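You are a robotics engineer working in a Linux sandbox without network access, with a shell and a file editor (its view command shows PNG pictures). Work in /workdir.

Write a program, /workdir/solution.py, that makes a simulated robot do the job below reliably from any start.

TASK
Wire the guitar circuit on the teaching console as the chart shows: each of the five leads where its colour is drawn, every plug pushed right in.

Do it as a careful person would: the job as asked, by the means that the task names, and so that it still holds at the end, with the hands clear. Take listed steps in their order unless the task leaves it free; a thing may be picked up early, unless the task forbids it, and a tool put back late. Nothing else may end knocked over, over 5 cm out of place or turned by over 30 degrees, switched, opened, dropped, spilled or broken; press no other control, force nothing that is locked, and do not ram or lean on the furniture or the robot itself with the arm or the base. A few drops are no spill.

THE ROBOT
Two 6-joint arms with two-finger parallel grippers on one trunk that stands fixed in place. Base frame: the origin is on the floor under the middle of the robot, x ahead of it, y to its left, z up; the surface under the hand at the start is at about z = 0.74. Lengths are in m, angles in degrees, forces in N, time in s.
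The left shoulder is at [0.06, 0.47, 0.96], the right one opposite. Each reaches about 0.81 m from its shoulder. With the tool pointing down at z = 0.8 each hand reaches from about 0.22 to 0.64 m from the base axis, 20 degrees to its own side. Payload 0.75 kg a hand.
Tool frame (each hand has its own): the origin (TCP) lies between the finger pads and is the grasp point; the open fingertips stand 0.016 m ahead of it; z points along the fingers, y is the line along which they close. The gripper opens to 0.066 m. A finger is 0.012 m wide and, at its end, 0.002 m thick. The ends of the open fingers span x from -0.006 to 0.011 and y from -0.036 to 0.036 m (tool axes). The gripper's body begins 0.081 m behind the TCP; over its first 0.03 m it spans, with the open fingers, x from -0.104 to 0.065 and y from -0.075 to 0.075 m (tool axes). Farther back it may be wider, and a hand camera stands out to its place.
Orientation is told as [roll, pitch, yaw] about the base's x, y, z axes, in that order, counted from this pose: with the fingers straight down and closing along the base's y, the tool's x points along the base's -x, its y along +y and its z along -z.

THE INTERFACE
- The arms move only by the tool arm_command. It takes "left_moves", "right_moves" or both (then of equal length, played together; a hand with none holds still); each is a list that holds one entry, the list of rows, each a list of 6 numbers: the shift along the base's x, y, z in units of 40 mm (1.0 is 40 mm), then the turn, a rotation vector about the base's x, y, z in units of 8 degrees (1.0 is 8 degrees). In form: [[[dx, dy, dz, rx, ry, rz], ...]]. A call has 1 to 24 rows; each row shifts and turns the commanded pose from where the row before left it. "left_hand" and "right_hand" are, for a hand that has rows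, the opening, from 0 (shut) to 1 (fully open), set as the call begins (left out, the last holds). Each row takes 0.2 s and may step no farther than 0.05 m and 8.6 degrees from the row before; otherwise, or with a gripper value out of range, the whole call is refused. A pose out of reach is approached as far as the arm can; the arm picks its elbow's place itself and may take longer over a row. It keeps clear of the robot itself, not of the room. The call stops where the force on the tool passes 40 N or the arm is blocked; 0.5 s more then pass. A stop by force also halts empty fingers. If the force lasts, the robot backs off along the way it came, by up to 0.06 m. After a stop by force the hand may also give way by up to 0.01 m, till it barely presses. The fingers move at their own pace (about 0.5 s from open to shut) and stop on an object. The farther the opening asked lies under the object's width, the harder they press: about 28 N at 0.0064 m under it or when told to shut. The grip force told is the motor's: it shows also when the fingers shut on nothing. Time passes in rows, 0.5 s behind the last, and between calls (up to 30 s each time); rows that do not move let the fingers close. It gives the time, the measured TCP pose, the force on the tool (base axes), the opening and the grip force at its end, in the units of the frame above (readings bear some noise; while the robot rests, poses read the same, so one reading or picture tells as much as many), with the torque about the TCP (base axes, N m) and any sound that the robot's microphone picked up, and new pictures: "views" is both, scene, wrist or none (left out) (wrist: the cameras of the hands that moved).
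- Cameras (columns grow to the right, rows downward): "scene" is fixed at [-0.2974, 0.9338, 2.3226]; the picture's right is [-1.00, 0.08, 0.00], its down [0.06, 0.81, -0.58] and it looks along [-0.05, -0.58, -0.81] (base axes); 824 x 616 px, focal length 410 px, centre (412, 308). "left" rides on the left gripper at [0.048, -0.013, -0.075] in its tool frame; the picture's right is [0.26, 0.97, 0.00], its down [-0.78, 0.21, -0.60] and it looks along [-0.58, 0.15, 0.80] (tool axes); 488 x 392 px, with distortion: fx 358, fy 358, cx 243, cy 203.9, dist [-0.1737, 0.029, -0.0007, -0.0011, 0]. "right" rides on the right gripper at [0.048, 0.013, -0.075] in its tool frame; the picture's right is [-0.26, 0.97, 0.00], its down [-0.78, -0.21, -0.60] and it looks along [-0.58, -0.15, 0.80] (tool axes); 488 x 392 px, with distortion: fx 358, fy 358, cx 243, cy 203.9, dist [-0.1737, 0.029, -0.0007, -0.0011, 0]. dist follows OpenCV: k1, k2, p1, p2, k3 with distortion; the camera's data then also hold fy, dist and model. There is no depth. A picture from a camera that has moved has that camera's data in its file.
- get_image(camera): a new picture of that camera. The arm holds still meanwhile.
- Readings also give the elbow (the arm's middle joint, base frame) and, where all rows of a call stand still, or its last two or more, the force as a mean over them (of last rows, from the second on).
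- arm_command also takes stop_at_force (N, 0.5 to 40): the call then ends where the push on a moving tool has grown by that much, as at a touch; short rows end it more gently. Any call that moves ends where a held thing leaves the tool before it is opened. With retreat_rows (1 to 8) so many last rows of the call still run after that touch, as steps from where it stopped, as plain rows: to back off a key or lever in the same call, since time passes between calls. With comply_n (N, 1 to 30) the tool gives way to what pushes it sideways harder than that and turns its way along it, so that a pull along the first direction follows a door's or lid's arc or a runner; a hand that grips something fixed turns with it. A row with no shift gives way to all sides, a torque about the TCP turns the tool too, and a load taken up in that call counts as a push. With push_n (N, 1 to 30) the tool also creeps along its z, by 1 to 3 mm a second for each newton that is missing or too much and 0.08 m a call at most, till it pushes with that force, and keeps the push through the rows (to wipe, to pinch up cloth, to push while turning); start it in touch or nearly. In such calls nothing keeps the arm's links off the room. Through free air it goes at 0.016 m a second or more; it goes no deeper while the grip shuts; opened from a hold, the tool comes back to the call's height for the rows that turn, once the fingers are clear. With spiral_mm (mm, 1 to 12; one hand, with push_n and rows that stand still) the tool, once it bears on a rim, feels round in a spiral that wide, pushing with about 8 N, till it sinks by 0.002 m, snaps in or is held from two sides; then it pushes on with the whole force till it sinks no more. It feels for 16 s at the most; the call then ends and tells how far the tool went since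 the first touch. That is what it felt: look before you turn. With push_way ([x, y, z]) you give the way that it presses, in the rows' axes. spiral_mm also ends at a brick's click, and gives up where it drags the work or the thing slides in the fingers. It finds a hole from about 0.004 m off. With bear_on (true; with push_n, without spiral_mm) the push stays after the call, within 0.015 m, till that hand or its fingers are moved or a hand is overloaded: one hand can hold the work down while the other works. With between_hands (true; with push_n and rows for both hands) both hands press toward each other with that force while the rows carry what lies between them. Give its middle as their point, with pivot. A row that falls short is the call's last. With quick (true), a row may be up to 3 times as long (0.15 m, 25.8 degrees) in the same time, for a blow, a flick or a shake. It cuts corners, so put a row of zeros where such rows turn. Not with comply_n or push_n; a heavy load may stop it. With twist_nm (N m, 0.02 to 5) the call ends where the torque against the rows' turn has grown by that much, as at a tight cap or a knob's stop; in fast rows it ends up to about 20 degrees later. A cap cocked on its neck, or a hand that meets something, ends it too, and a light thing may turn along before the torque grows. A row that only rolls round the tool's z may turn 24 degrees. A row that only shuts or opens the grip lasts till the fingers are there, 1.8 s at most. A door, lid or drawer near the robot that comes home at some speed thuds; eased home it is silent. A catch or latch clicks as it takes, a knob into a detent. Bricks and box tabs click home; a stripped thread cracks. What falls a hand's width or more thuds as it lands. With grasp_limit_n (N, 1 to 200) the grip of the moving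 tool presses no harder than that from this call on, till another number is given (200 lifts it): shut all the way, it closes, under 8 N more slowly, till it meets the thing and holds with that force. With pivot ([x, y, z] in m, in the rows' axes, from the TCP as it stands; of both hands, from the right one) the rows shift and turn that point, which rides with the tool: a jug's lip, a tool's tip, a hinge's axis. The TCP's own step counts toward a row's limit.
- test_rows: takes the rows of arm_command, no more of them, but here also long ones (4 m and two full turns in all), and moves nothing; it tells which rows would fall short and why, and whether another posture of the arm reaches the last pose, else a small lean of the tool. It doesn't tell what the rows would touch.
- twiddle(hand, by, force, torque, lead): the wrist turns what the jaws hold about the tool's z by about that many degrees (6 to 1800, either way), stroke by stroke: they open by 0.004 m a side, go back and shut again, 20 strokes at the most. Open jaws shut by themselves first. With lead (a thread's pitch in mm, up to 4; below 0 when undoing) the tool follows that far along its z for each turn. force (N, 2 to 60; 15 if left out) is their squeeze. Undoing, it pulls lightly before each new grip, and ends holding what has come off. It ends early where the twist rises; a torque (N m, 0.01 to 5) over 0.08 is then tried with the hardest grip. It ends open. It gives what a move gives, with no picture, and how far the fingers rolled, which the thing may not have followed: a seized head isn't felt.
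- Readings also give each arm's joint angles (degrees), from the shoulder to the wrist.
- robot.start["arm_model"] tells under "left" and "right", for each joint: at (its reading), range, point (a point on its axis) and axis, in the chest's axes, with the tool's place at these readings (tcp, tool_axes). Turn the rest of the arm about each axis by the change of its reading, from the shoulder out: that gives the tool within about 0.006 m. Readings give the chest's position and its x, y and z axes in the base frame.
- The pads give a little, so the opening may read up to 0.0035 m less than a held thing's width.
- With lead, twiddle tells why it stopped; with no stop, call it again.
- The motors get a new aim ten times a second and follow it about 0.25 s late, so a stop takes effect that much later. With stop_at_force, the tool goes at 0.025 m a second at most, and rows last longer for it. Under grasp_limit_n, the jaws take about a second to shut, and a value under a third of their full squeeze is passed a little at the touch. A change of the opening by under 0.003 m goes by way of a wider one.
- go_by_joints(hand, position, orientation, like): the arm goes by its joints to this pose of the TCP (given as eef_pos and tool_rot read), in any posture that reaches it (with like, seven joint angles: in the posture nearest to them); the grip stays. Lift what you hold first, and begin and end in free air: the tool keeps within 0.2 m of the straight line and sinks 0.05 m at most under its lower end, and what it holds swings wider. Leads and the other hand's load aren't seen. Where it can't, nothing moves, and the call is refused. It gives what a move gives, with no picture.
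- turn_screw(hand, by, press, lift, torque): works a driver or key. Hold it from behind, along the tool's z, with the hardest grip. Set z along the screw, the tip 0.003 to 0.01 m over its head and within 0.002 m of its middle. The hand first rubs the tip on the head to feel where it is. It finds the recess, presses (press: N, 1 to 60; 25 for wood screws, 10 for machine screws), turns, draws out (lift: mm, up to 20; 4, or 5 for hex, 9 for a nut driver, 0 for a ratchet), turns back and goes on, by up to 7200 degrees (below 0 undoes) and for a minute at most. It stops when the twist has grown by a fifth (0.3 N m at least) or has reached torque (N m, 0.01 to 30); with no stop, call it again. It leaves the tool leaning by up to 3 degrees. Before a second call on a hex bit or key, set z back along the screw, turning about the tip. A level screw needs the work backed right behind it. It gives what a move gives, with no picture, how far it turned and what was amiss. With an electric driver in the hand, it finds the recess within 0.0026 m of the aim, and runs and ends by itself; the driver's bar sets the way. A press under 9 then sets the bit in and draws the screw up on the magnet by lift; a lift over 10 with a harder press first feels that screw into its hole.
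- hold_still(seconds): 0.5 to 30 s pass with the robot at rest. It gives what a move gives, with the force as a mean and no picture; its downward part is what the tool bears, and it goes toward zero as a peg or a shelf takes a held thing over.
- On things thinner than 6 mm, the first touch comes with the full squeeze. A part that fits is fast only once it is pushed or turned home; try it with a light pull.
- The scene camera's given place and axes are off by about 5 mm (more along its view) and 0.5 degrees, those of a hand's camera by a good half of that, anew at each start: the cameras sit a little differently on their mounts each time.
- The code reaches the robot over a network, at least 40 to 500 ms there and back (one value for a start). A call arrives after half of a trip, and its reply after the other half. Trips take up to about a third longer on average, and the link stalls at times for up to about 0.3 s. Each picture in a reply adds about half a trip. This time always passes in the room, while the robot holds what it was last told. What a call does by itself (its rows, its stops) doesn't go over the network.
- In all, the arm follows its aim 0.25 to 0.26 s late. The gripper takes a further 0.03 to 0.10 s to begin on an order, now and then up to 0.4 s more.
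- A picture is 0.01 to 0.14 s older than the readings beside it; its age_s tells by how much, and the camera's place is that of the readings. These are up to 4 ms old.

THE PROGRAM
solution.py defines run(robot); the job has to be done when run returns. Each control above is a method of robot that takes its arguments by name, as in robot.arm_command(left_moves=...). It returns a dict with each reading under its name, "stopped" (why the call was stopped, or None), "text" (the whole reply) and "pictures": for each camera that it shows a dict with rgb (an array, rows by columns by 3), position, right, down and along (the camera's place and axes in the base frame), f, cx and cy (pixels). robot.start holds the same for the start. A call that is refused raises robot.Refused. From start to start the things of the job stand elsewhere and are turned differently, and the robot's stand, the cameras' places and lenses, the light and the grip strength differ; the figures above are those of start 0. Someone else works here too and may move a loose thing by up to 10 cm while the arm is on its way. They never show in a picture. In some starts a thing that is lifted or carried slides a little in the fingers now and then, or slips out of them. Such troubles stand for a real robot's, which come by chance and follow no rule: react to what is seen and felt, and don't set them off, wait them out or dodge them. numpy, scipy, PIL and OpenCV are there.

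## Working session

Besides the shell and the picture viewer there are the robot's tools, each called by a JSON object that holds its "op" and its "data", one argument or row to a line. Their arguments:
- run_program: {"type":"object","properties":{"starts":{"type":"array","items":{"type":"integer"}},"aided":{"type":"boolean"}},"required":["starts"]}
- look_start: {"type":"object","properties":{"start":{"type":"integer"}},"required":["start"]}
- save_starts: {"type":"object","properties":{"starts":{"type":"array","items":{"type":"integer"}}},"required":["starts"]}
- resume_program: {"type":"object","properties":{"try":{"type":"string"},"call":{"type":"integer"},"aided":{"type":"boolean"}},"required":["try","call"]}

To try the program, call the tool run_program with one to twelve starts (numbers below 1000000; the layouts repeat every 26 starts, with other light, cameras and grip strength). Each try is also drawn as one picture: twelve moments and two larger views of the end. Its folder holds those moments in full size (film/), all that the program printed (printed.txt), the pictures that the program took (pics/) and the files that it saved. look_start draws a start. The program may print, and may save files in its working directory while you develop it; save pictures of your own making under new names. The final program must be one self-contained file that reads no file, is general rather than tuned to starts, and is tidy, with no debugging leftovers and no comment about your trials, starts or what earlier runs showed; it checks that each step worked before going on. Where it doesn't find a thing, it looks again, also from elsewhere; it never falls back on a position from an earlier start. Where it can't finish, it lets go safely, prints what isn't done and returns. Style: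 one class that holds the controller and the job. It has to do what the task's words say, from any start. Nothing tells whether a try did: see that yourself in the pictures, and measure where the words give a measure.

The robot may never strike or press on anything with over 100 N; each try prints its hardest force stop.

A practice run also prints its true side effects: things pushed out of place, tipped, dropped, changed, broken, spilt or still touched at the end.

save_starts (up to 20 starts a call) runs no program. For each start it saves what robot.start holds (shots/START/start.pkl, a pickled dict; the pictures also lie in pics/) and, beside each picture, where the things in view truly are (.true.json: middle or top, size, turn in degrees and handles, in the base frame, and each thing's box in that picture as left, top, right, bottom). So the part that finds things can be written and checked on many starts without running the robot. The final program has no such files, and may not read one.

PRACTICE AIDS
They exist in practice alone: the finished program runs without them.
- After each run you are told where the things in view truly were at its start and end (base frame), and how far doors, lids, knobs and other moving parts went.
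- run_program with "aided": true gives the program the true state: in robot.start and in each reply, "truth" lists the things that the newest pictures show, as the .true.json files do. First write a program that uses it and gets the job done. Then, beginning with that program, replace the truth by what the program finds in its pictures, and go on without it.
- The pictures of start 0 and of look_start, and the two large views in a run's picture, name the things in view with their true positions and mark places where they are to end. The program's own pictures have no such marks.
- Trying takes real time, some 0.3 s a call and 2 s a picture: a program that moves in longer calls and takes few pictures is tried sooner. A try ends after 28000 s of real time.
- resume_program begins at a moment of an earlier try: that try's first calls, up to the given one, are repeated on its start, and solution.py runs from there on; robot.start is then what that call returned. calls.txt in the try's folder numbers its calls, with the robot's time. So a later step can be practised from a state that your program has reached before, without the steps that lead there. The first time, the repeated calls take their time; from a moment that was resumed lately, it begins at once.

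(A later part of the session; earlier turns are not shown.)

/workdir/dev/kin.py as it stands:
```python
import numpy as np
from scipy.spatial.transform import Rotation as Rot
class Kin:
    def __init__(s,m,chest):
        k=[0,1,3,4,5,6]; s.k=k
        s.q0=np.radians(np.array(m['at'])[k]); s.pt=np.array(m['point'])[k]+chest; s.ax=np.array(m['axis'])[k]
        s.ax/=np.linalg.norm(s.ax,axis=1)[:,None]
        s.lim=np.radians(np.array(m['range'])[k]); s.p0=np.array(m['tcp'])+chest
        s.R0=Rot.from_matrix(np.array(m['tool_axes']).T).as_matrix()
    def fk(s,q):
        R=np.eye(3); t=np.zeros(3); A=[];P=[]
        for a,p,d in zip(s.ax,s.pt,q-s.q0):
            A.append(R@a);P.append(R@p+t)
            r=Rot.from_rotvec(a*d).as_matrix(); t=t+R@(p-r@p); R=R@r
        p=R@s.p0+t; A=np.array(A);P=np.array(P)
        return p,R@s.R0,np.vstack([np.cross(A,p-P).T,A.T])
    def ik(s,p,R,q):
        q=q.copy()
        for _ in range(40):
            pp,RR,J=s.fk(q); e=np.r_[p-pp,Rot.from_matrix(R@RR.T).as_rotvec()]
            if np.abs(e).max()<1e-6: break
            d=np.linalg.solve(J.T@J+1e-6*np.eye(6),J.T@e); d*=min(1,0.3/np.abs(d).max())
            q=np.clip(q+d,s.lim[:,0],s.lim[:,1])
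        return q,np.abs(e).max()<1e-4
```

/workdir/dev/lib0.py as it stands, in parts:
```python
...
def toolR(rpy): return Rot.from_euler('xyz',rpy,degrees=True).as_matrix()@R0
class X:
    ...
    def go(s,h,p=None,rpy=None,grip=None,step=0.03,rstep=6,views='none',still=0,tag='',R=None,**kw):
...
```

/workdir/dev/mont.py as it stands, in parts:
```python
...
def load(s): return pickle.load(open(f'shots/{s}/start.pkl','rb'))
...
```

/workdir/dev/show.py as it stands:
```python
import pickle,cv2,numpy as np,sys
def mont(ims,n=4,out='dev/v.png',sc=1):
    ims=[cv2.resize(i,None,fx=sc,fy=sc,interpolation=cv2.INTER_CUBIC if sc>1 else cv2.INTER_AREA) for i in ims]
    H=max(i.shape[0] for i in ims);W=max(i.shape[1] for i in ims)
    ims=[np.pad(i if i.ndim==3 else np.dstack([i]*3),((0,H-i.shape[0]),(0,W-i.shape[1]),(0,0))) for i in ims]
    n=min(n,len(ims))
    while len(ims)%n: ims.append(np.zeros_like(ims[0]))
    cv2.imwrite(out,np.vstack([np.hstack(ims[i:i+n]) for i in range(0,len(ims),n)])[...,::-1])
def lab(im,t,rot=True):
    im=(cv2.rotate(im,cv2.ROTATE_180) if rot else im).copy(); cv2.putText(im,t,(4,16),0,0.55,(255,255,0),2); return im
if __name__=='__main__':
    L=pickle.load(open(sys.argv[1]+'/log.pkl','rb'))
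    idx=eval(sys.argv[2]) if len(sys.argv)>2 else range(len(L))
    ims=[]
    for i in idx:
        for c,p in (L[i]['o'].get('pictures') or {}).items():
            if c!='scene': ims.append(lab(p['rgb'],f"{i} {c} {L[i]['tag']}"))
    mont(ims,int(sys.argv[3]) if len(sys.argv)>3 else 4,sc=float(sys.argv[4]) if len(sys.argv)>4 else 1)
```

View /workdir/dev/v.png

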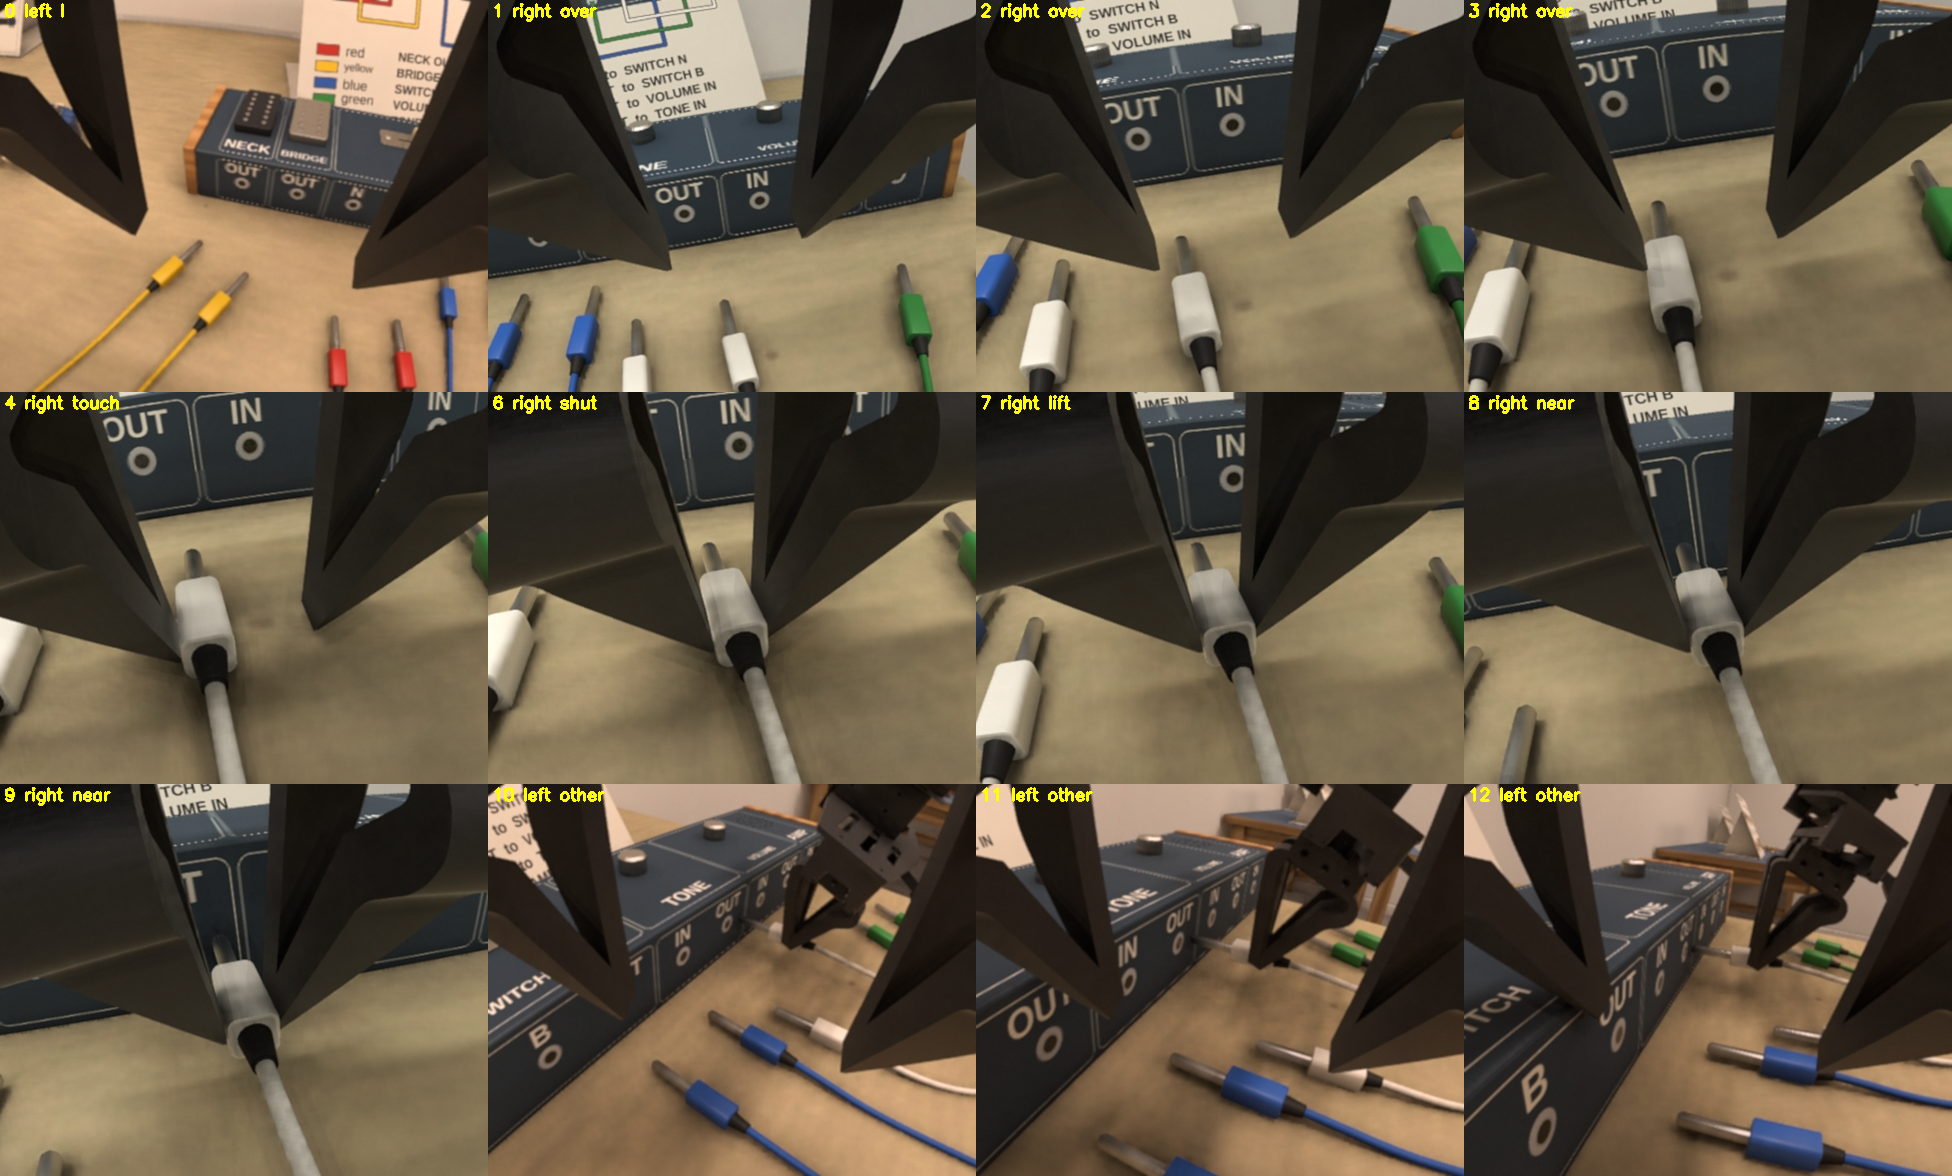

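```bash
cd /workdir; cat dev/lib0.py dev/kin.py > solution.py; cat >> solution.py <<'E'
def run(robot):
    x=X(robot); rng=np.random.default_rng(0); D=[]
    K={h:Kin(robot.start['arm_model'][h],np.array(robot.start['chest position'])) for h in('left','right')}
    x.go('left',[0.46,0.22,0.86],[0,-25,0]); x.go('right',[0.44,-0.10,0.86],[0,-25,0])
    q0={};qc={}
    for h in K:
        q0[h],ok=K[h].ik(x.cp[h],x.cR[h],np.radians(np.array(x.o[h+'_joint angles'])[K[h].k])); qc[h]=q0[h].copy()
    for i in range(150):
        a={}
        mode=(i//10)%5
        if i%10==0: dirn=rng.choice([-1,1],6)
        for h in K:
            if mode in(0,2): qc[h]=q0[h]+np.radians(rng.uniform(-2.5,2.5,6))
            elif mode==1: qc[h]=(q0[h]-np.radians(dirn*1.5) if i%10==0 else qc[h]+np.radians(dirn*0.35))
            elif mode==3: qc[h]=(q0[h]-np.radians(dirn*1.5) if i%10==0 else q0[h]+np.radians(dirn*1.5) if i%10==1 else qc[h]+np.radians(dirn*0.1))
            elif i%10 in(0,5): qc[h]=q0[h]+np.radians(rng.uniform(-2.5,2.5,6))
            p,R,J=K[h].fk(qc[h]); n=3
            row=list(np.r_[(p-x.cp[h])/0.04,Rot.from_matrix(R@x.cR[h].T).as_rotvec(degrees=True)/8]/n)
            a[h+'_moves']=[[row]*n]; x.cp[h]=p; x.cR[h]=R
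        o=robot.arm_command(**a)
        if o['stopped'] or 'reach' in o['text']: print(i,o['text'])
        D.append(dict(o=dict(o),qc={h:qc[h].copy() for h in K},cp=dict(x.cp),cR=dict(x.cR)))
    pickle.dump(D,open('fr.pkl','wb'))
E
cat > dev/t2.py <<'E'
import sys; sys.path.insert(0,'dev')
from kin import *; from lib0 import toolR
import pickle
np.set_printoptions(suppress=True,precision=2,linewidth=200)
try: import matplotlib; print('mpl ok')
except Exception as e: print(e)
E
python3 dev/t2.py; pip list 2>/dev/null | head -40; which gcc g++ cc
```

```text
No module named 'matplotlib'which: no gcc in (/usr/local/sbin:/usr/local/bin:/usr/sbin:/usr/bin:/sbin:/bin)
which: no g++ in (/usr/local/sbin:/usr/local/bin:/usr/sbin:/usr/bin:/sbin:/bin)
which: no cc in (/usr/local/sbin:/usr/local/bin:/usr/sbin:/usr/bin:/sbin:/bin)
```

{"op": "run_program", "data": {
  "starts": [0,1]
}}

```text
start 0: the program ran to its end; ended at 184 s after 152 calls; force stops 0; side effects: none; picture: runs/006_start0/film.png
truly, at the start (base frame, m): red lead middle [0.275, 0.134, 0.743]; red plug middle [0.401, 0.179, 0.746], turned -82.0 degrees; red plug middle [0.409, 0.125, 0.746], turned -82.0 degrees; yellow lead middle [0.319, 0.356, 0.743]; yellow plug middle [0.449, 0.326, 0.746], turned -115.0 degrees; yellow plug middle [0.427, 0.277, 0.746], turned -115.0 degrees; blue lead middle [0.344, 0.058, 0.743]; blue plug middle [0.476, 0.08, 0.746], turned -92.0 degrees; blue plug middle [0.474, 0.026, 0.746], turned -92.0 degrees; green lead middle [0.31, -0.146, 0.743]; green plug middle [0.442, -0.164, 0.746], turned -109.0 degrees; green plug middle [0.424, -0.215, 0.746], turned -109.0 degrees; white lead middle [0.31, -0.043, 0.743]; white plug middle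 [0.439, -0.008, 0.746], turned -86.0 degrees; white plug middle [0.442, -0.062, 0.746], turned -86.0 degrees
truly, at the end (base frame, m): red lead middle [0.275, 0.134, 0.743]; red plug middle [0.401, 0.179, 0.746], turned -82.0 degrees; red plug middle [0.409, 0.125, 0.746], turned -82.0 degrees; yellow lead middle [0.319, 0.356, 0.743]; yellow plug middle [0.449, 0.326, 0.746], turned -115.0 degrees; yellow plug middle [0.427, 0.277, 0.746], turned -115.0 degrees; blue lead middle [0.344, 0.058, 0.743]; blue plug middle [0.476, 0.08, 0.746], turned -92.0 degrees; blue plug middle [0.474, 0.026, 0.746], turned -92.0 degrees; green lead middle [0.31, -0.146, 0.743]; green plug middle [0.442, -0.164, 0.746], turned -109.0 degrees; green plug middle [0.424, -0.215, 0.746], turned -109.0 degrees; white lead middle [0.31, -0.043, 0.743]; white plug middle [0.439, -0.008, 0.746], turned -86.0 degrees; white plug middle [0.442, -0.062, 0.746], turned -86.0 degrees; wiring chart middle [0.82, 0.063, 0.873], turned -79.0 degrees
0  left t 2.4 cmd [0.46 0.22 0.86] err [-1.9 -3.   8.6] rerr [-0.8 -0.2 -0.4] F [1.5, -1.7, 1.9] w 0.0659 0.1 None
1  right t 4.8 cmd [ 0.44 -0.1   0.86] err [-1.8  2.  10. ] rerr [ 0.7 -0.1  0.5] F [0.9, 3.3, 3.0] w 0.0659 0.0 None

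start 1: the program ran to its end; ended at 210 s after 152 calls; force stops 0; side effects: none; picture: runs/006_start1/film.png
truly, at the start (base frame, m): red lead middle [0.282, -0.102, 0.743]; red plug middle [0.38, -0.011, 0.746], turned -59.0 degrees; red plug middle [0.408, -0.057, 0.746], turned -59.0 degrees; yellow lead middle [0.276, 0.085, 0.743]; yellow plug middle [0.397, 0.142, 0.746], turned -77.0 degrees; yellow plug middle [0.41, 0.089, 0.746], turned -77.0 degrees; blue lead middle [0.289, -0.184, 0.743]; blue plug middle [0.408, -0.122, 0.746], turned -74.0 degrees; blue plug middle [0.423, -0.174, 0.746], turned -74.0 degrees; green lead middle [0.299, -0.459, 0.744]; green plug middle [0.424, -0.417, 0.746], turned -83.0 degrees; green plug middle [0.434, -0.466, 0.746], turned -84.0 degrees; white lead middle [0.312, -0.407, 0.744]; white plug middle [0.407, -0.31, 0.746], turned -56.0 degrees; white plug middle [0.434, -0.358, 0.747], turned -56.0 degrees
truly, at the end (base frame, m): red lead middle [0.282, -0.102, 0.743]; red plug middle [0.38, -0.011, 0.746], turned -59.0 degrees; red plug middle [0.408, -0.057, 0.746], turned -59.0 degrees; yellow lead middle [0.276, 0.085, 0.743]; yellow plug middle [0.397, 0.142, 0.746], turned -77.0 degrees; yellow plug middle [0.41, 0.089, 0.746], turned -77.0 degrees; blue lead middle [0.289, -0.184, 0.743]; blue plug middle [0.408, -0.122, 0.746], turned -74.0 degrees; blue plug middle [0.423, -0.174, 0.746], turned -74.0 degrees; green lead middle [0.299, -0.459, 0.744]; green plug middle [0.424, -0.417, 0.746], turned -83.0 degrees; green plug middle [0.434, -0.466, 0.746], turned -84.0 degrees; white lead middle [0.312, -0.407, 0.744]; white plug middle [0.407, -0.31, 0.746], turned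 -56.0 degrees; white plug middle [0.434, -0.358, 0.747], turned -56.0 degrees; knurled brass nut middle [0.435, 0.44, 0.745], turned -90.0 degrees
0  left t 3.2 cmd [0.46 0.22 0.86] err [-4.   2.5 -5.3] rerr [ 0.1  1.4 -0.6] F [6.4, -5.6, -2.5] w 0.0658 0.0 None
1  right t 6.3 cmd [ 0.44 -0.1   0.86] err [-2.6 -4.5 -2.7] rerr [-0.6  0.5 -0.1] F [-4.1, -6.6, 0.9] w 0.0662 0.0 None
```

```bash
cd /workdir; cat > dev/plot.py <<'E'
import numpy as np,cv2
COL=[(200,0,0),(0,140,0),(0,0,220),(200,120,0),(160,0,160),(0,150,150)]
def plot(series,w=900,h=200,title='',x=None,line=True):
    im=np.full((h,w,3),255,np.uint8); a=np.concatenate([np.asarray(s,float) for s in series]); lo,hi=np.nanmin(a),np.nanmax(a); hi+=1e-9
    Y=lambda v:int(h-10-(v-lo)/(hi-lo)*(h-20))
    if lo<0<hi: cv2.line(im,(0,Y(0)),(w,Y(0)),(200,200,200))
    for k,s in enumerate(series):
        xs=np.arange(len(s)) if x is None else np.asarray(x[k]); xa=xs if x is None else np.concatenate(x)
        P=[(int(40+(u-xa.min())/(np.ptp(xa)+1e-9)*(w-50)),Y(v)) for u,v in zip(xs,s) if np.isfinite(v)]
        if line: cv2.polylines(im,[np.array(P)],False,COL[k%6],1,cv2.LINE_AA)
        for p in P: cv2.circle(im,p,2,COL[k%6],-1)
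    cv2.putText(im,f'{hi:.2f} {title}',(0,12),0,.45,(0,0,0));cv2.putText(im,f'{lo:.2f}',(0,h-4),0,.45,(0,0,0))
    return im
E
cat > dev/t2.py <<'E'
import sys; sys.path.insert(0,'dev')
from kin import *; from lib0 import toolR; from plot import *; from show import mont
import pickle
np.set_printoptions(suppress=True,precision=2,linewidth=200)
ims=[]
for s,h in((0,'right'),(1,'left')):
    d=pickle.load(open(f'shots/{s}/start.pkl','rb')); D=pickle.load(open(f'runs/006_start{s}/fr.pkl','rb'))
    K=Kin(d['arm_model'][h],np.array(d['chest position']))
    qc=np.degrees([e['qc'][h] for e in D]); qm=np.degrees([K.ik(np.array(e['o'][h+'_eef_pos']),toolR(e['o'][h+'_tool_rot']),e['qc'][h])[0] for e in D])
    qr=np.array([e['o'][h+'_joint angles'] for e in D])[:,K.k]
    print((qr-qm).mean(0),(qr-qm).std(0))
    for j in range(6):
        ims.append(plot([qc[:100,j],qm[:100,j]],w=1000,h=150,title=f'{s}{h} j{j}'))
        ims.append(plot([(qc-qm)[1:,j]],x=[np.clip(np.diff(qm[:,j]),-1,1)],line=False,w=400,h=150,title='lag vs move'))
M=np.vstack([np.hstack(ims[i:i+2]) for i in range(0,len(ims),2)]); cv2.imwrite('dev/v.png',M[...,::-1])
E
python3 dev/t2.py
```

```text
[-0.01  0.02 -0.01  0.   -0.02 -0.02] [0.03 0.04 0.05 0.06 0.06 0.06]
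[ 0.03  0.01  0.04 -0.05 -0.03  0.07] [0.04 0.04 0.05 0.07 0.06 0.08]
```

View /workdir/dev/v.png

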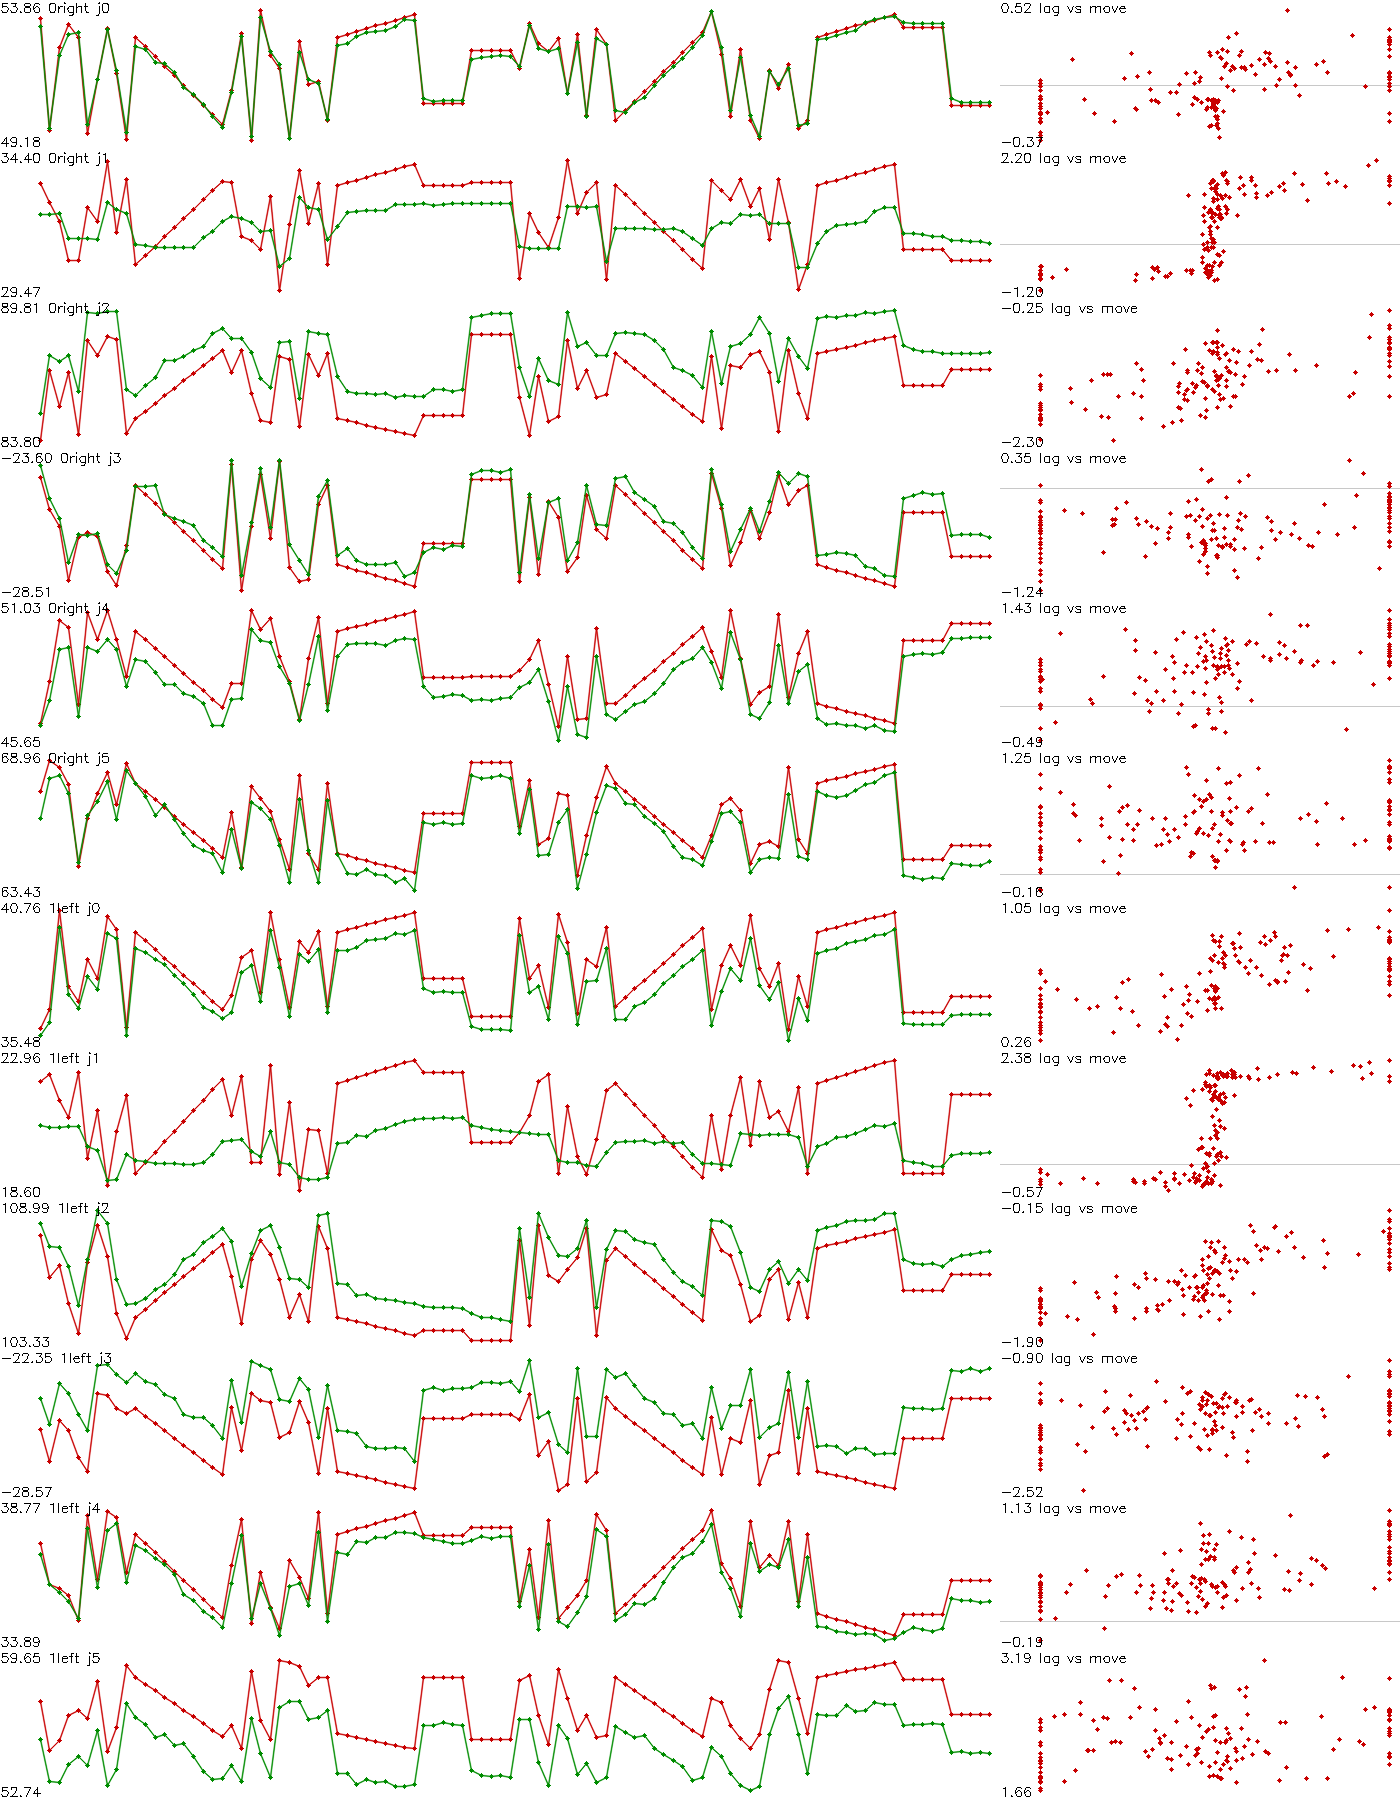

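```bash
cd /workdir; cat > dev/t3.py <<'E'
import sys; sys.path.insert(0,'dev')
from kin import *; from lib0 import toolR
import pickle
from scipy.optimize import least_squares
np.set_printoptions(suppress=True,precision=2,linewidth=200)
for s,h in((0,'right'),(0,'left'),(1,'right'),(1,'left')):
    d=pickle.load(open(f'shots/{s}/start.pkl','rb')); D=pickle.load(open(f'runs/006_start{s}/fr.pkl','rb'))
    K=Kin(d['arm_model'][h],np.array(d['chest position']))
    qc=np.degrees([e['qc'][h] for e in D]); qm=np.degrees([K.ik(np.array(e['o'][h+'_eef_pos']),toolR(e['o'][h+'_tool_rot']),e['qc'][h])[0] for e in D])
    res=[];par=[]
    for j in range(6):
        f=lambda x:np.clip(qm[:-1,j],qc[1:,j]-x[0]-x[1],qc[1:,j]-x[0]+x[1])-qm[1:,j]
        r=least_squares(f,[np.mean(qc[:,j]-qm[:,j]),0.3]); res.append(r.fun); par.append(r.x)
    res=np.array(res).T; J=K.fk(np.radians(qc.mean(0)))[2]; C=np.radians(res)@J.T
    print(s,h,'bias',np.array(par)[:,0],'half',np.array(par)[:,1],'\n  res',res.std(0),'cart mm',C[:,:3].std(0)*1000,np.degrees(C[:,3:].std(0)))
    if s==0 and h=='right':
        print(np.corrcoef(res.T))
        for i in list(range(30,50)): print(i,(qc-qm)[i],(np.array(D[i]['o'][h+'_eef_pos'])-D[i]['cp'][h])*1000,D[i]['o'][h+'_force'])
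E
python3 dev/t3.py
```

```text
0 right bias [ 0.01  0.43 -1.33 -0.45  0.51  0.59] half [0.14 1.22 0.43 0.16 0.38 0.16] 
  res [0.12 0.13 0.23 0.25 0.25 0.26] cart mm [0.98 1.11 1.24] [0.21 0.2  0.15]
[[ 1.   -0.2  -0.08 -0.11  0.24  0.37]
 [-0.2   1.   -0.39  0.02  0.13 -0.17]
 [-0.08 -0.39  1.   -0.48 -0.58  0.46]
 [-0.11  0.02 -0.48  1.    0.56 -0.71]
 [ 0.24  0.13 -0.58  0.56  1.   -0.48]
 [ 0.37 -0.17  0.46 -0.71 -0.48  1.  ]]
30 [-0.03 -0.93 -0.89 -0.19  0.28  0.74] [ -4.58  -3.89 -13.4 ] [5.3, 5.7, -2.3]
31 [ 0.31  1.57 -1.97 -0.35  1.04  0.06] [-2.55 -4.89  3.77] [-5.5, -7.3, 1.2]
32 [ 0.33  1.14 -1.36 -0.72  0.65  0.77] [-2.03 -3.83  2.59] [-5.4, -6.4, 0.5]
33 [ 0.18  1.2  -1.39 -0.37  0.72  0.69] [-2.2  -2.97  3.4 ] [-3.5, -4.8, 0.3]
34 [ 0.13  1.27 -1.44 -0.33  0.79  0.36] [-2.48 -2.6   3.81] [-1.8, -4.0, 0.6]
35 [ 0.19  1.37 -1.54 -0.42  0.91  0.49] [-2.35 -2.83  4.13] [-2.7, -4.4, 1.2]
36 [ 0.25  1.46 -1.67 -0.52  1.07  0.43] [-2.33 -3.07  4.24] [-1.9, -3.7, 1.0]
37 [ 0.21  1.32 -1.59 -0.7   0.97  0.61] [-3.   -2.8   3.15] [-3.2, -5.6, 0.6]
38 [ 0.08  1.44 -1.78 -0.24  1.01  0.35] [-3.27 -2.93  3.76] [-4.2, -5.2, -0.2]
39 [ 0.21  1.53 -1.83 -0.49  1.12  0.75] [-2.94 -3.27  4.07] [-3.0, -4.3, 1.2]
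40 [-0.2   0.68 -0.92  0.35  0.38  0.38] [-2.54 -0.87  1.75] [2.6, 3.0, 1.8]
41 [-0.08  0.74 -1.22  0.16  0.83  0.45] [-2.64 -1.27  0.75] [1.5, 3.3, 0.6]
42 [-0.1   0.71 -1.22  0.23  0.76  0.37] [-2.74 -1.47  0.45] [2.6, 3.4, 1.8]
43 [-0.1   0.67 -1.15  0.09  0.69  0.47] [-2.94 -1.27  0.35] [1.8, 2.9, 0.7]
44 [-0.1   0.69 -1.23  0.11  0.74  0.44] [-3.04 -1.47  0.15] [0.8, 2.2, 0.5]
45 [ 0.31  0.79 -0.76 -0.17  0.99  0.57] [ 1.11 -0.84  3.32] [2.4, 2.5, 1.0]
46 [ 0.24  0.8  -0.87 -0.35  0.92  0.69] [-0.19 -0.94  2.72] [0.7, 2.3, 1.2]
47 [ 0.23  0.81 -0.94 -0.32  0.97  0.65] [-0.39 -1.04  2.52] [0.5, 0.5, 1.1]
48 [ 0.2   0.78 -0.95 -0.25  0.9   0.56] [-0.59 -1.24  2.22] [0.3, 1.6, 0.6]
49 [ 0.23  0.78 -0.93 -0.39  0.87  0.68] [-0.69 -1.34  2.12] [1.1, 1.1, 0.4]
0 left bias [ 0.35  0.1  -1.31 -0.18  0.87  0.48] half [0.19 1.05 0.5  0.16 0.24 0.18] 
  res [0.12 0.12 0.22 0.24 0.21 0.28] cart mm [0.87 1.01 0.94] [0.17 0.16 0.15]
1 right bias [-0.19 -0.94 -0.36  0.29 -0.09 -0.36] half [0.15 1.31 0.39 0.16 0.28 0.15] 
  res [0.1  0.08 0.19 0.21 0.24 0.2 ] cart mm [0.84 0.77 0.98] [0.15 0.16 0.14]
1 left bias [ 0.62  0.86 -1.02 -1.61  0.48  2.31] half [0.16 1.22 0.42 0.17 0.22 0.21] 
  res [0.1  0.08 0.16 0.22 0.16 0.26] cart mm [0.75 0.69 0.8 ] [0.15 0.12 0.15]
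```

```bash
cd /workdir; cat > dev/t4.py <<'E'
import sys; sys.path.insert(0,'dev')
from kin import *; from lib0 import toolR; from plot import *
import pickle
np.set_printoptions(suppress=True,precision=2,linewidth=200)
rows=[]
for s,h in((0,'right'),(0,'left'),(1,'right'),(1,'left')):
    d=pickle.load(open(f'shots/{s}/start.pkl','rb')); D=pickle.load(open(f'runs/006_start{s}/fr.pkl','rb'))
    K=Kin(d['arm_model'][h],np.array(d['chest position']))
    qc=np.array([e['qc'][h] for e in D]); qm=np.array([K.ik(np.array(e['o'][h+'_eef_pos']),toolR(e['o'][h+'_tool_rot']),e['qc'][h])[0] for e in D])
    tau=np.array([K.fk(q)[2].T@np.r_[e['o'][h+'_force'],e['o'][h+'_moment']] for q,e in zip(qm,D)])
    print(s,h,'tau std',tau.std(0),'mean',tau.mean(0),'slope',np.array([np.polyfit((qc-qm)[:,j],tau[:,j],1)[0] for j in range(6)]),'corr',np.array([np.corrcoef((qc-qm)[:,j],tau[:,j])[0,1] for j in range(6)]))
    rows.append(np.hstack([plot([tau[:,j]],x=[(qc-qm)[:,j]],line=False,w=250,h=160,title=f'j{j}') for j in range(6)]))
cv2.imwrite('dev/v.png',np.vstack(rows))
E
python3 dev/t4.py
```

```text
0 right tau std [0.44 1.12 1.53 0.19 0.81 0.03] mean [-0.03  0.34  0.27  0.04  0.06  0.  ] slope [ -29.    -47.02 -155.89   -8.32  -10.25   -1.96] corr [-0.21 -0.71 -0.74 -0.22 -0.09 -0.3 ]
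0 left tau std [0.35 1.1  1.43 0.15 0.66 0.04] mean [-0.03  0.43  0.38  0.04  0.12  0.  ] slope [ -30.91  -55.92 -134.77   -1.3     2.8    -0.65] corr [-0.33 -0.79 -0.78 -0.04  0.02 -0.09]
1 right tau std [0.43 1.1  1.46 0.18 0.82 0.04] mean [-0.02  0.28  0.15  0.03  0.01  0.01] slope [ -53.3   -45.5  -181.46   -6.14    8.7    -1.58] corr [-0.37 -0.73 -0.82 -0.15  0.06 -0.17]
1 left tau std [0.34 1.1  1.39 0.14 0.67 0.03] mean [-0.02  0.39  0.26  0.03  0.06  0.  ] slope [ -38.42  -49.87 -178.07   -6.72    1.55   -1.69] corr [-0.35 -0.81 -0.84 -0.23  0.01 -0.27]
```

```bash
cd /workdir; cat > dev/lib1.py <<'E'
import numpy as np, pickle, os, cv2
from types import SimpleNamespace as NS
from scipy.spatial.transform import Rotation as Rot
R0=np.diag([-1.,1,-1])
def toolR(rpy): return Rot.from_euler('xyz',rpy,degrees=True).as_matrix()@R0
def rv(v): return Rot.from_rotvec(v).as_matrix()
def lg(R): return Rot.from_matrix(R).as_rotvec()
PLAY=np.radians([0.16,1.2,0.43,0.16,0.28,0.17])
class X:
    def __init__(s,robot):
        s.r=robot; s.log=[]; s.a={}
        st=robot.start
        M=st.get('arm_model') or pickle.load(open('/workdir/dev/am.pkl','rb'))
        for h in('left','right'):
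            a=s.a[h]=NS(h=h,K=Kin(M[h],np.array(st['chest position'])))
        s.read(st)
        for a in s.a.values():
            a.cp,a.cR,a.qc=a.p.copy(),a.R.copy(),a.q.copy(); a.hi=PLAY.copy(); a.lo=-PLAY.copy()
    def read(s,o):
        s.o=o
        for h,a in s.a.items():
            a.p=np.array(o[h+'_eef_pos']); a.R=toolR(o[h+'_tool_rot']); a.F=np.array(o[h+'_force'])
            a.q=a.K.ik(a.p,a.R,np.radians(np.array(o[h+'_joint angles'])[a.K.k]))[0]
    def go(s,h,p=None,rpy=None,grip=None,step=0.03,rstep=6,views='none',still=0,tag='',R=None,learn=True,quiet=False,**kw):
        a=s.a[h]; p=a.p if p is None else np.array(p,float)
        if R is None: R=a.R if rpy is None else toolR(rpy)
        d=p-a.p; w=lg(R@a.R.T)
        n=min(int(max(1,np.ceil(np.linalg.norm(d)/step),np.ceil(np.degrees(np.linalg.norm(w))/rstep))),20-still)
        q=a.q.copy(); rows=[]; cp,cR=a.cp,a.cR; lag=a.qc-a.q; way=np.zeros(6)
        for i in range(1,n+1):
            qn,ok=a.K.ik(a.p+d*i/n,rv(w*i/n)@a.R,q)
            if not ok: print('UNREACH',tag,p); return None
            dq=qn-q; k=np.clip(dq*n/np.radians(0.08),-1,1)
            lag=np.where(k>0,lag+(a.hi-lag)*k,lag+(lag-a.lo)*k); way=dq*n; q=qn
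            pp,RR,_=a.K.fk(q+lag); dd=pp-cp; ww=lg(RR@cR.T)
            m=int(max(1,np.ceil(np.linalg.norm(dd)/0.048),np.ceil(np.degrees(np.linalg.norm(ww))/8.3)))
            rows+=[list(np.r_[dd/0.04,np.degrees(ww)/8]/m)]*m; cp,cR=pp,RR
        args={h+'_moves':[rows+[[0]*6]*still],'views':views}; args.update(kw)
        if grip is not None: args[h+'_hand']=grip
        q0=a.q.copy(); o=s.r.arm_command(**args); s.read(o); a.cp,a.cR,a.qc=cp,cR,q+lag
        if o['stopped'] or 'out of reach' in o['text']:
            print('   RESET',o['stopped'],[l for l in o['text'].split('\n') if 'reach' in l]); a.qc=a.q+lag; a.cp,a.cR,_=a.K.fk(a.qc)
        elif learn:
            obs=a.qc-a.q; mv=a.q-q0; up=(way>0)&(mv>np.radians(0.1)); dn=(way<0)&(mv<-np.radians(0.1))
            e=np.where(up|(obs>a.hi),obs-a.hi,np.where(dn|(obs<a.lo),obs-a.lo,0)); a.hi+=0.6*e; a.lo+=0.6*e
        s.log.append(dict(tag=tag,h=h,o=dict(o),cp=cp,cR=cR,p=p,R=R,qc=a.qc.copy(),q=a.q.copy(),hi=a.hi.copy()))
        extra=[l for l in o['text'].split('\n') if not l.startswith(('time','left_','right_','chest','left joints','right joints'))]
        if not quiet: print(len(s.log)-1,tag,h[0],'p',a.p,'err',((a.p-p)*1000).round(1),'r',np.degrees(lg(a.R@R.T)).round(1),'F',a.F,'w',o[h+'_width'],extra or '')
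        return o
    def save(s): pickle.dump(s.log,open('log.pkl','wb'))
E
cat dev/lib1.py dev/kin.py > solution.py; cat >> solution.py <<'E'
def run(robot):
    x=X(robot)
    try:
        for h,sg in(('left',1),('right',-1)):
            o='right' if sg>0 else 'left'
            x.go(o,[0.30,-sg*0.40,0.98],[0,0,0],quiet=True)
            ys=(0.24,0.16,0.08,0.02) if sg>0 else (-0.32,-0.24,-0.16,-0.08,-0.02)
            for y in ys: x.go(h,[0.43,y,0.80],[0,-30,-sg*10],views='wrist',tag='low',still=1,quiet=True)
            for y in ys[::-1][1:]: x.go(h,[0.49,y,0.84],[0,-20,0],views='wrist',tag='mid',still=1,quiet=True)
            for y in ys[::2]: x.go(h,[0.38,y,0.92],[0,-10,-sg*15],views='wrist',tag='far',still=1,quiet=True)
            x.go(h,[0.45,sg*0.22,0.84],[0,-15,-sg*55],views='wrist',tag='side',still=1,quiet=True)
            x.go(h,[0.38,sg*0.1,0.95],[0,-30,-sg*20],views='wrist',tag='chart',still=1,quiet=True)
        print(np.array([(np.array(l['o'][l['h']+'_eef_pos'])-l['p'])*1000 for l in x.log]).round(1).T.tolist())
    finally: x.save()
E
```

```text
(no output)
```

{"op": "run_program", "data": {
  "starts": [11],
  "aided": true
}}

```text
start 11: the program ran to its end; ended at 50 s after 27 calls; force stops 0; side effects: none; picture: runs/007_start11/film.png
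truly, at the start (base frame, m): red lead middle [0.331, 0.055, 0.744]; red plug middle [0.46, 0.1, 0.746], turned -82.0 degrees; red plug middle [0.459, 0.055, 0.747], turned -76.0 degrees; yellow lead middle [0.34, 0.213, 0.743]; yellow plug middle [0.471, 0.242, 0.746], turned -89.0 degrees; yellow plug middle [0.472, 0.188, 0.746], turned -89.0 degrees; blue lead middle [0.344, 0.0, 0.744]; blue plug middle [0.476, -0.014, 0.746], turned -107.0 degrees; blue plug middle [0.462, -0.063, 0.746], turned -110.0 degrees; green lead middle [0.321, -0.308, 0.743]; green plug middle [0.454, -0.295, 0.746], turned -96.0 degrees; green plug middle [0.449, -0.349, 0.746], turned -96.0 degrees; white lead middle [0.349, -0.215, 0.743]; white plug middle [0.454, -0.133, 0.746], turned -64.0 degrees; white plug middle [0.478, -0.181, 0.746], turned -64.0 degrees
truly, at the end (base frame, m): red plug middle [0.46, 0.1, 0.746], turned -82.0 degrees; red plug middle [0.459, 0.055, 0.747], turned -76.0 degrees; yellow plug middle [0.471, 0.242, 0.746], turned -89.0 degrees; yellow plug middle [0.472, 0.188, 0.746], turned -89.0 degrees; blue lead middle [0.344, 0.0, 0.744]; blue plug middle [0.476, -0.014, 0.746], turned -107.0 degrees; blue plug middle [0.462, -0.063, 0.746], turned -110.0 degrees; green lead middle [0.321, -0.308, 0.743]; green plug middle [0.449, -0.349, 0.746], turned -96.0 degrees; white lead middle [0.349, -0.215, 0.743]; white plug middle [0.454, -0.133, 0.746], turned -64.0 degrees; white plug middle [0.478, -0.181, 0.746], turned -64.0 degrees
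[[0.2, -5.7, -2.8, -1.1, -1.7, -0.8, 1.7, 2.4, 3.1, 0.7, -0.5, 0.3, 1.8, -11.7, -4.7, -1.5, -3.9, -3.1, -3.6, 2.8, 1.7, -0.5, 0.4, 0.4, 0.5, -0.3, 0.0], [0.2, 5.4, 1.1, 0.8, 0.9, 2.5, -2.6, -0.2, -1.6, 1.2, 0.5, -1.2, 0.9, -4.2, 1.2, -2.0, 0.3, 0.7, -0.5, 2.5, 2.6, -0.2, -1.4, 1.3, -0.4, -0.3, -0.6], [6.9, 0.5, -2.3, -3.0, -4.1, -5.2, 1.6, 3.0, 8.3, -3.9, -1.6, -3.2, 9.8, -6.3, -3.4, -2.5, -6.1, -3.9, -7.1, 2.7, 1.1, 2.5, 6.3, -2.6, -4.2, -1.7, 1.2]]
```

```bash
cd /workdir; R=$(ls -d runs/* | tail -1); python3 dev/show.py $R "range(len(L))" 6 0.66
```

```text
(no output)
```

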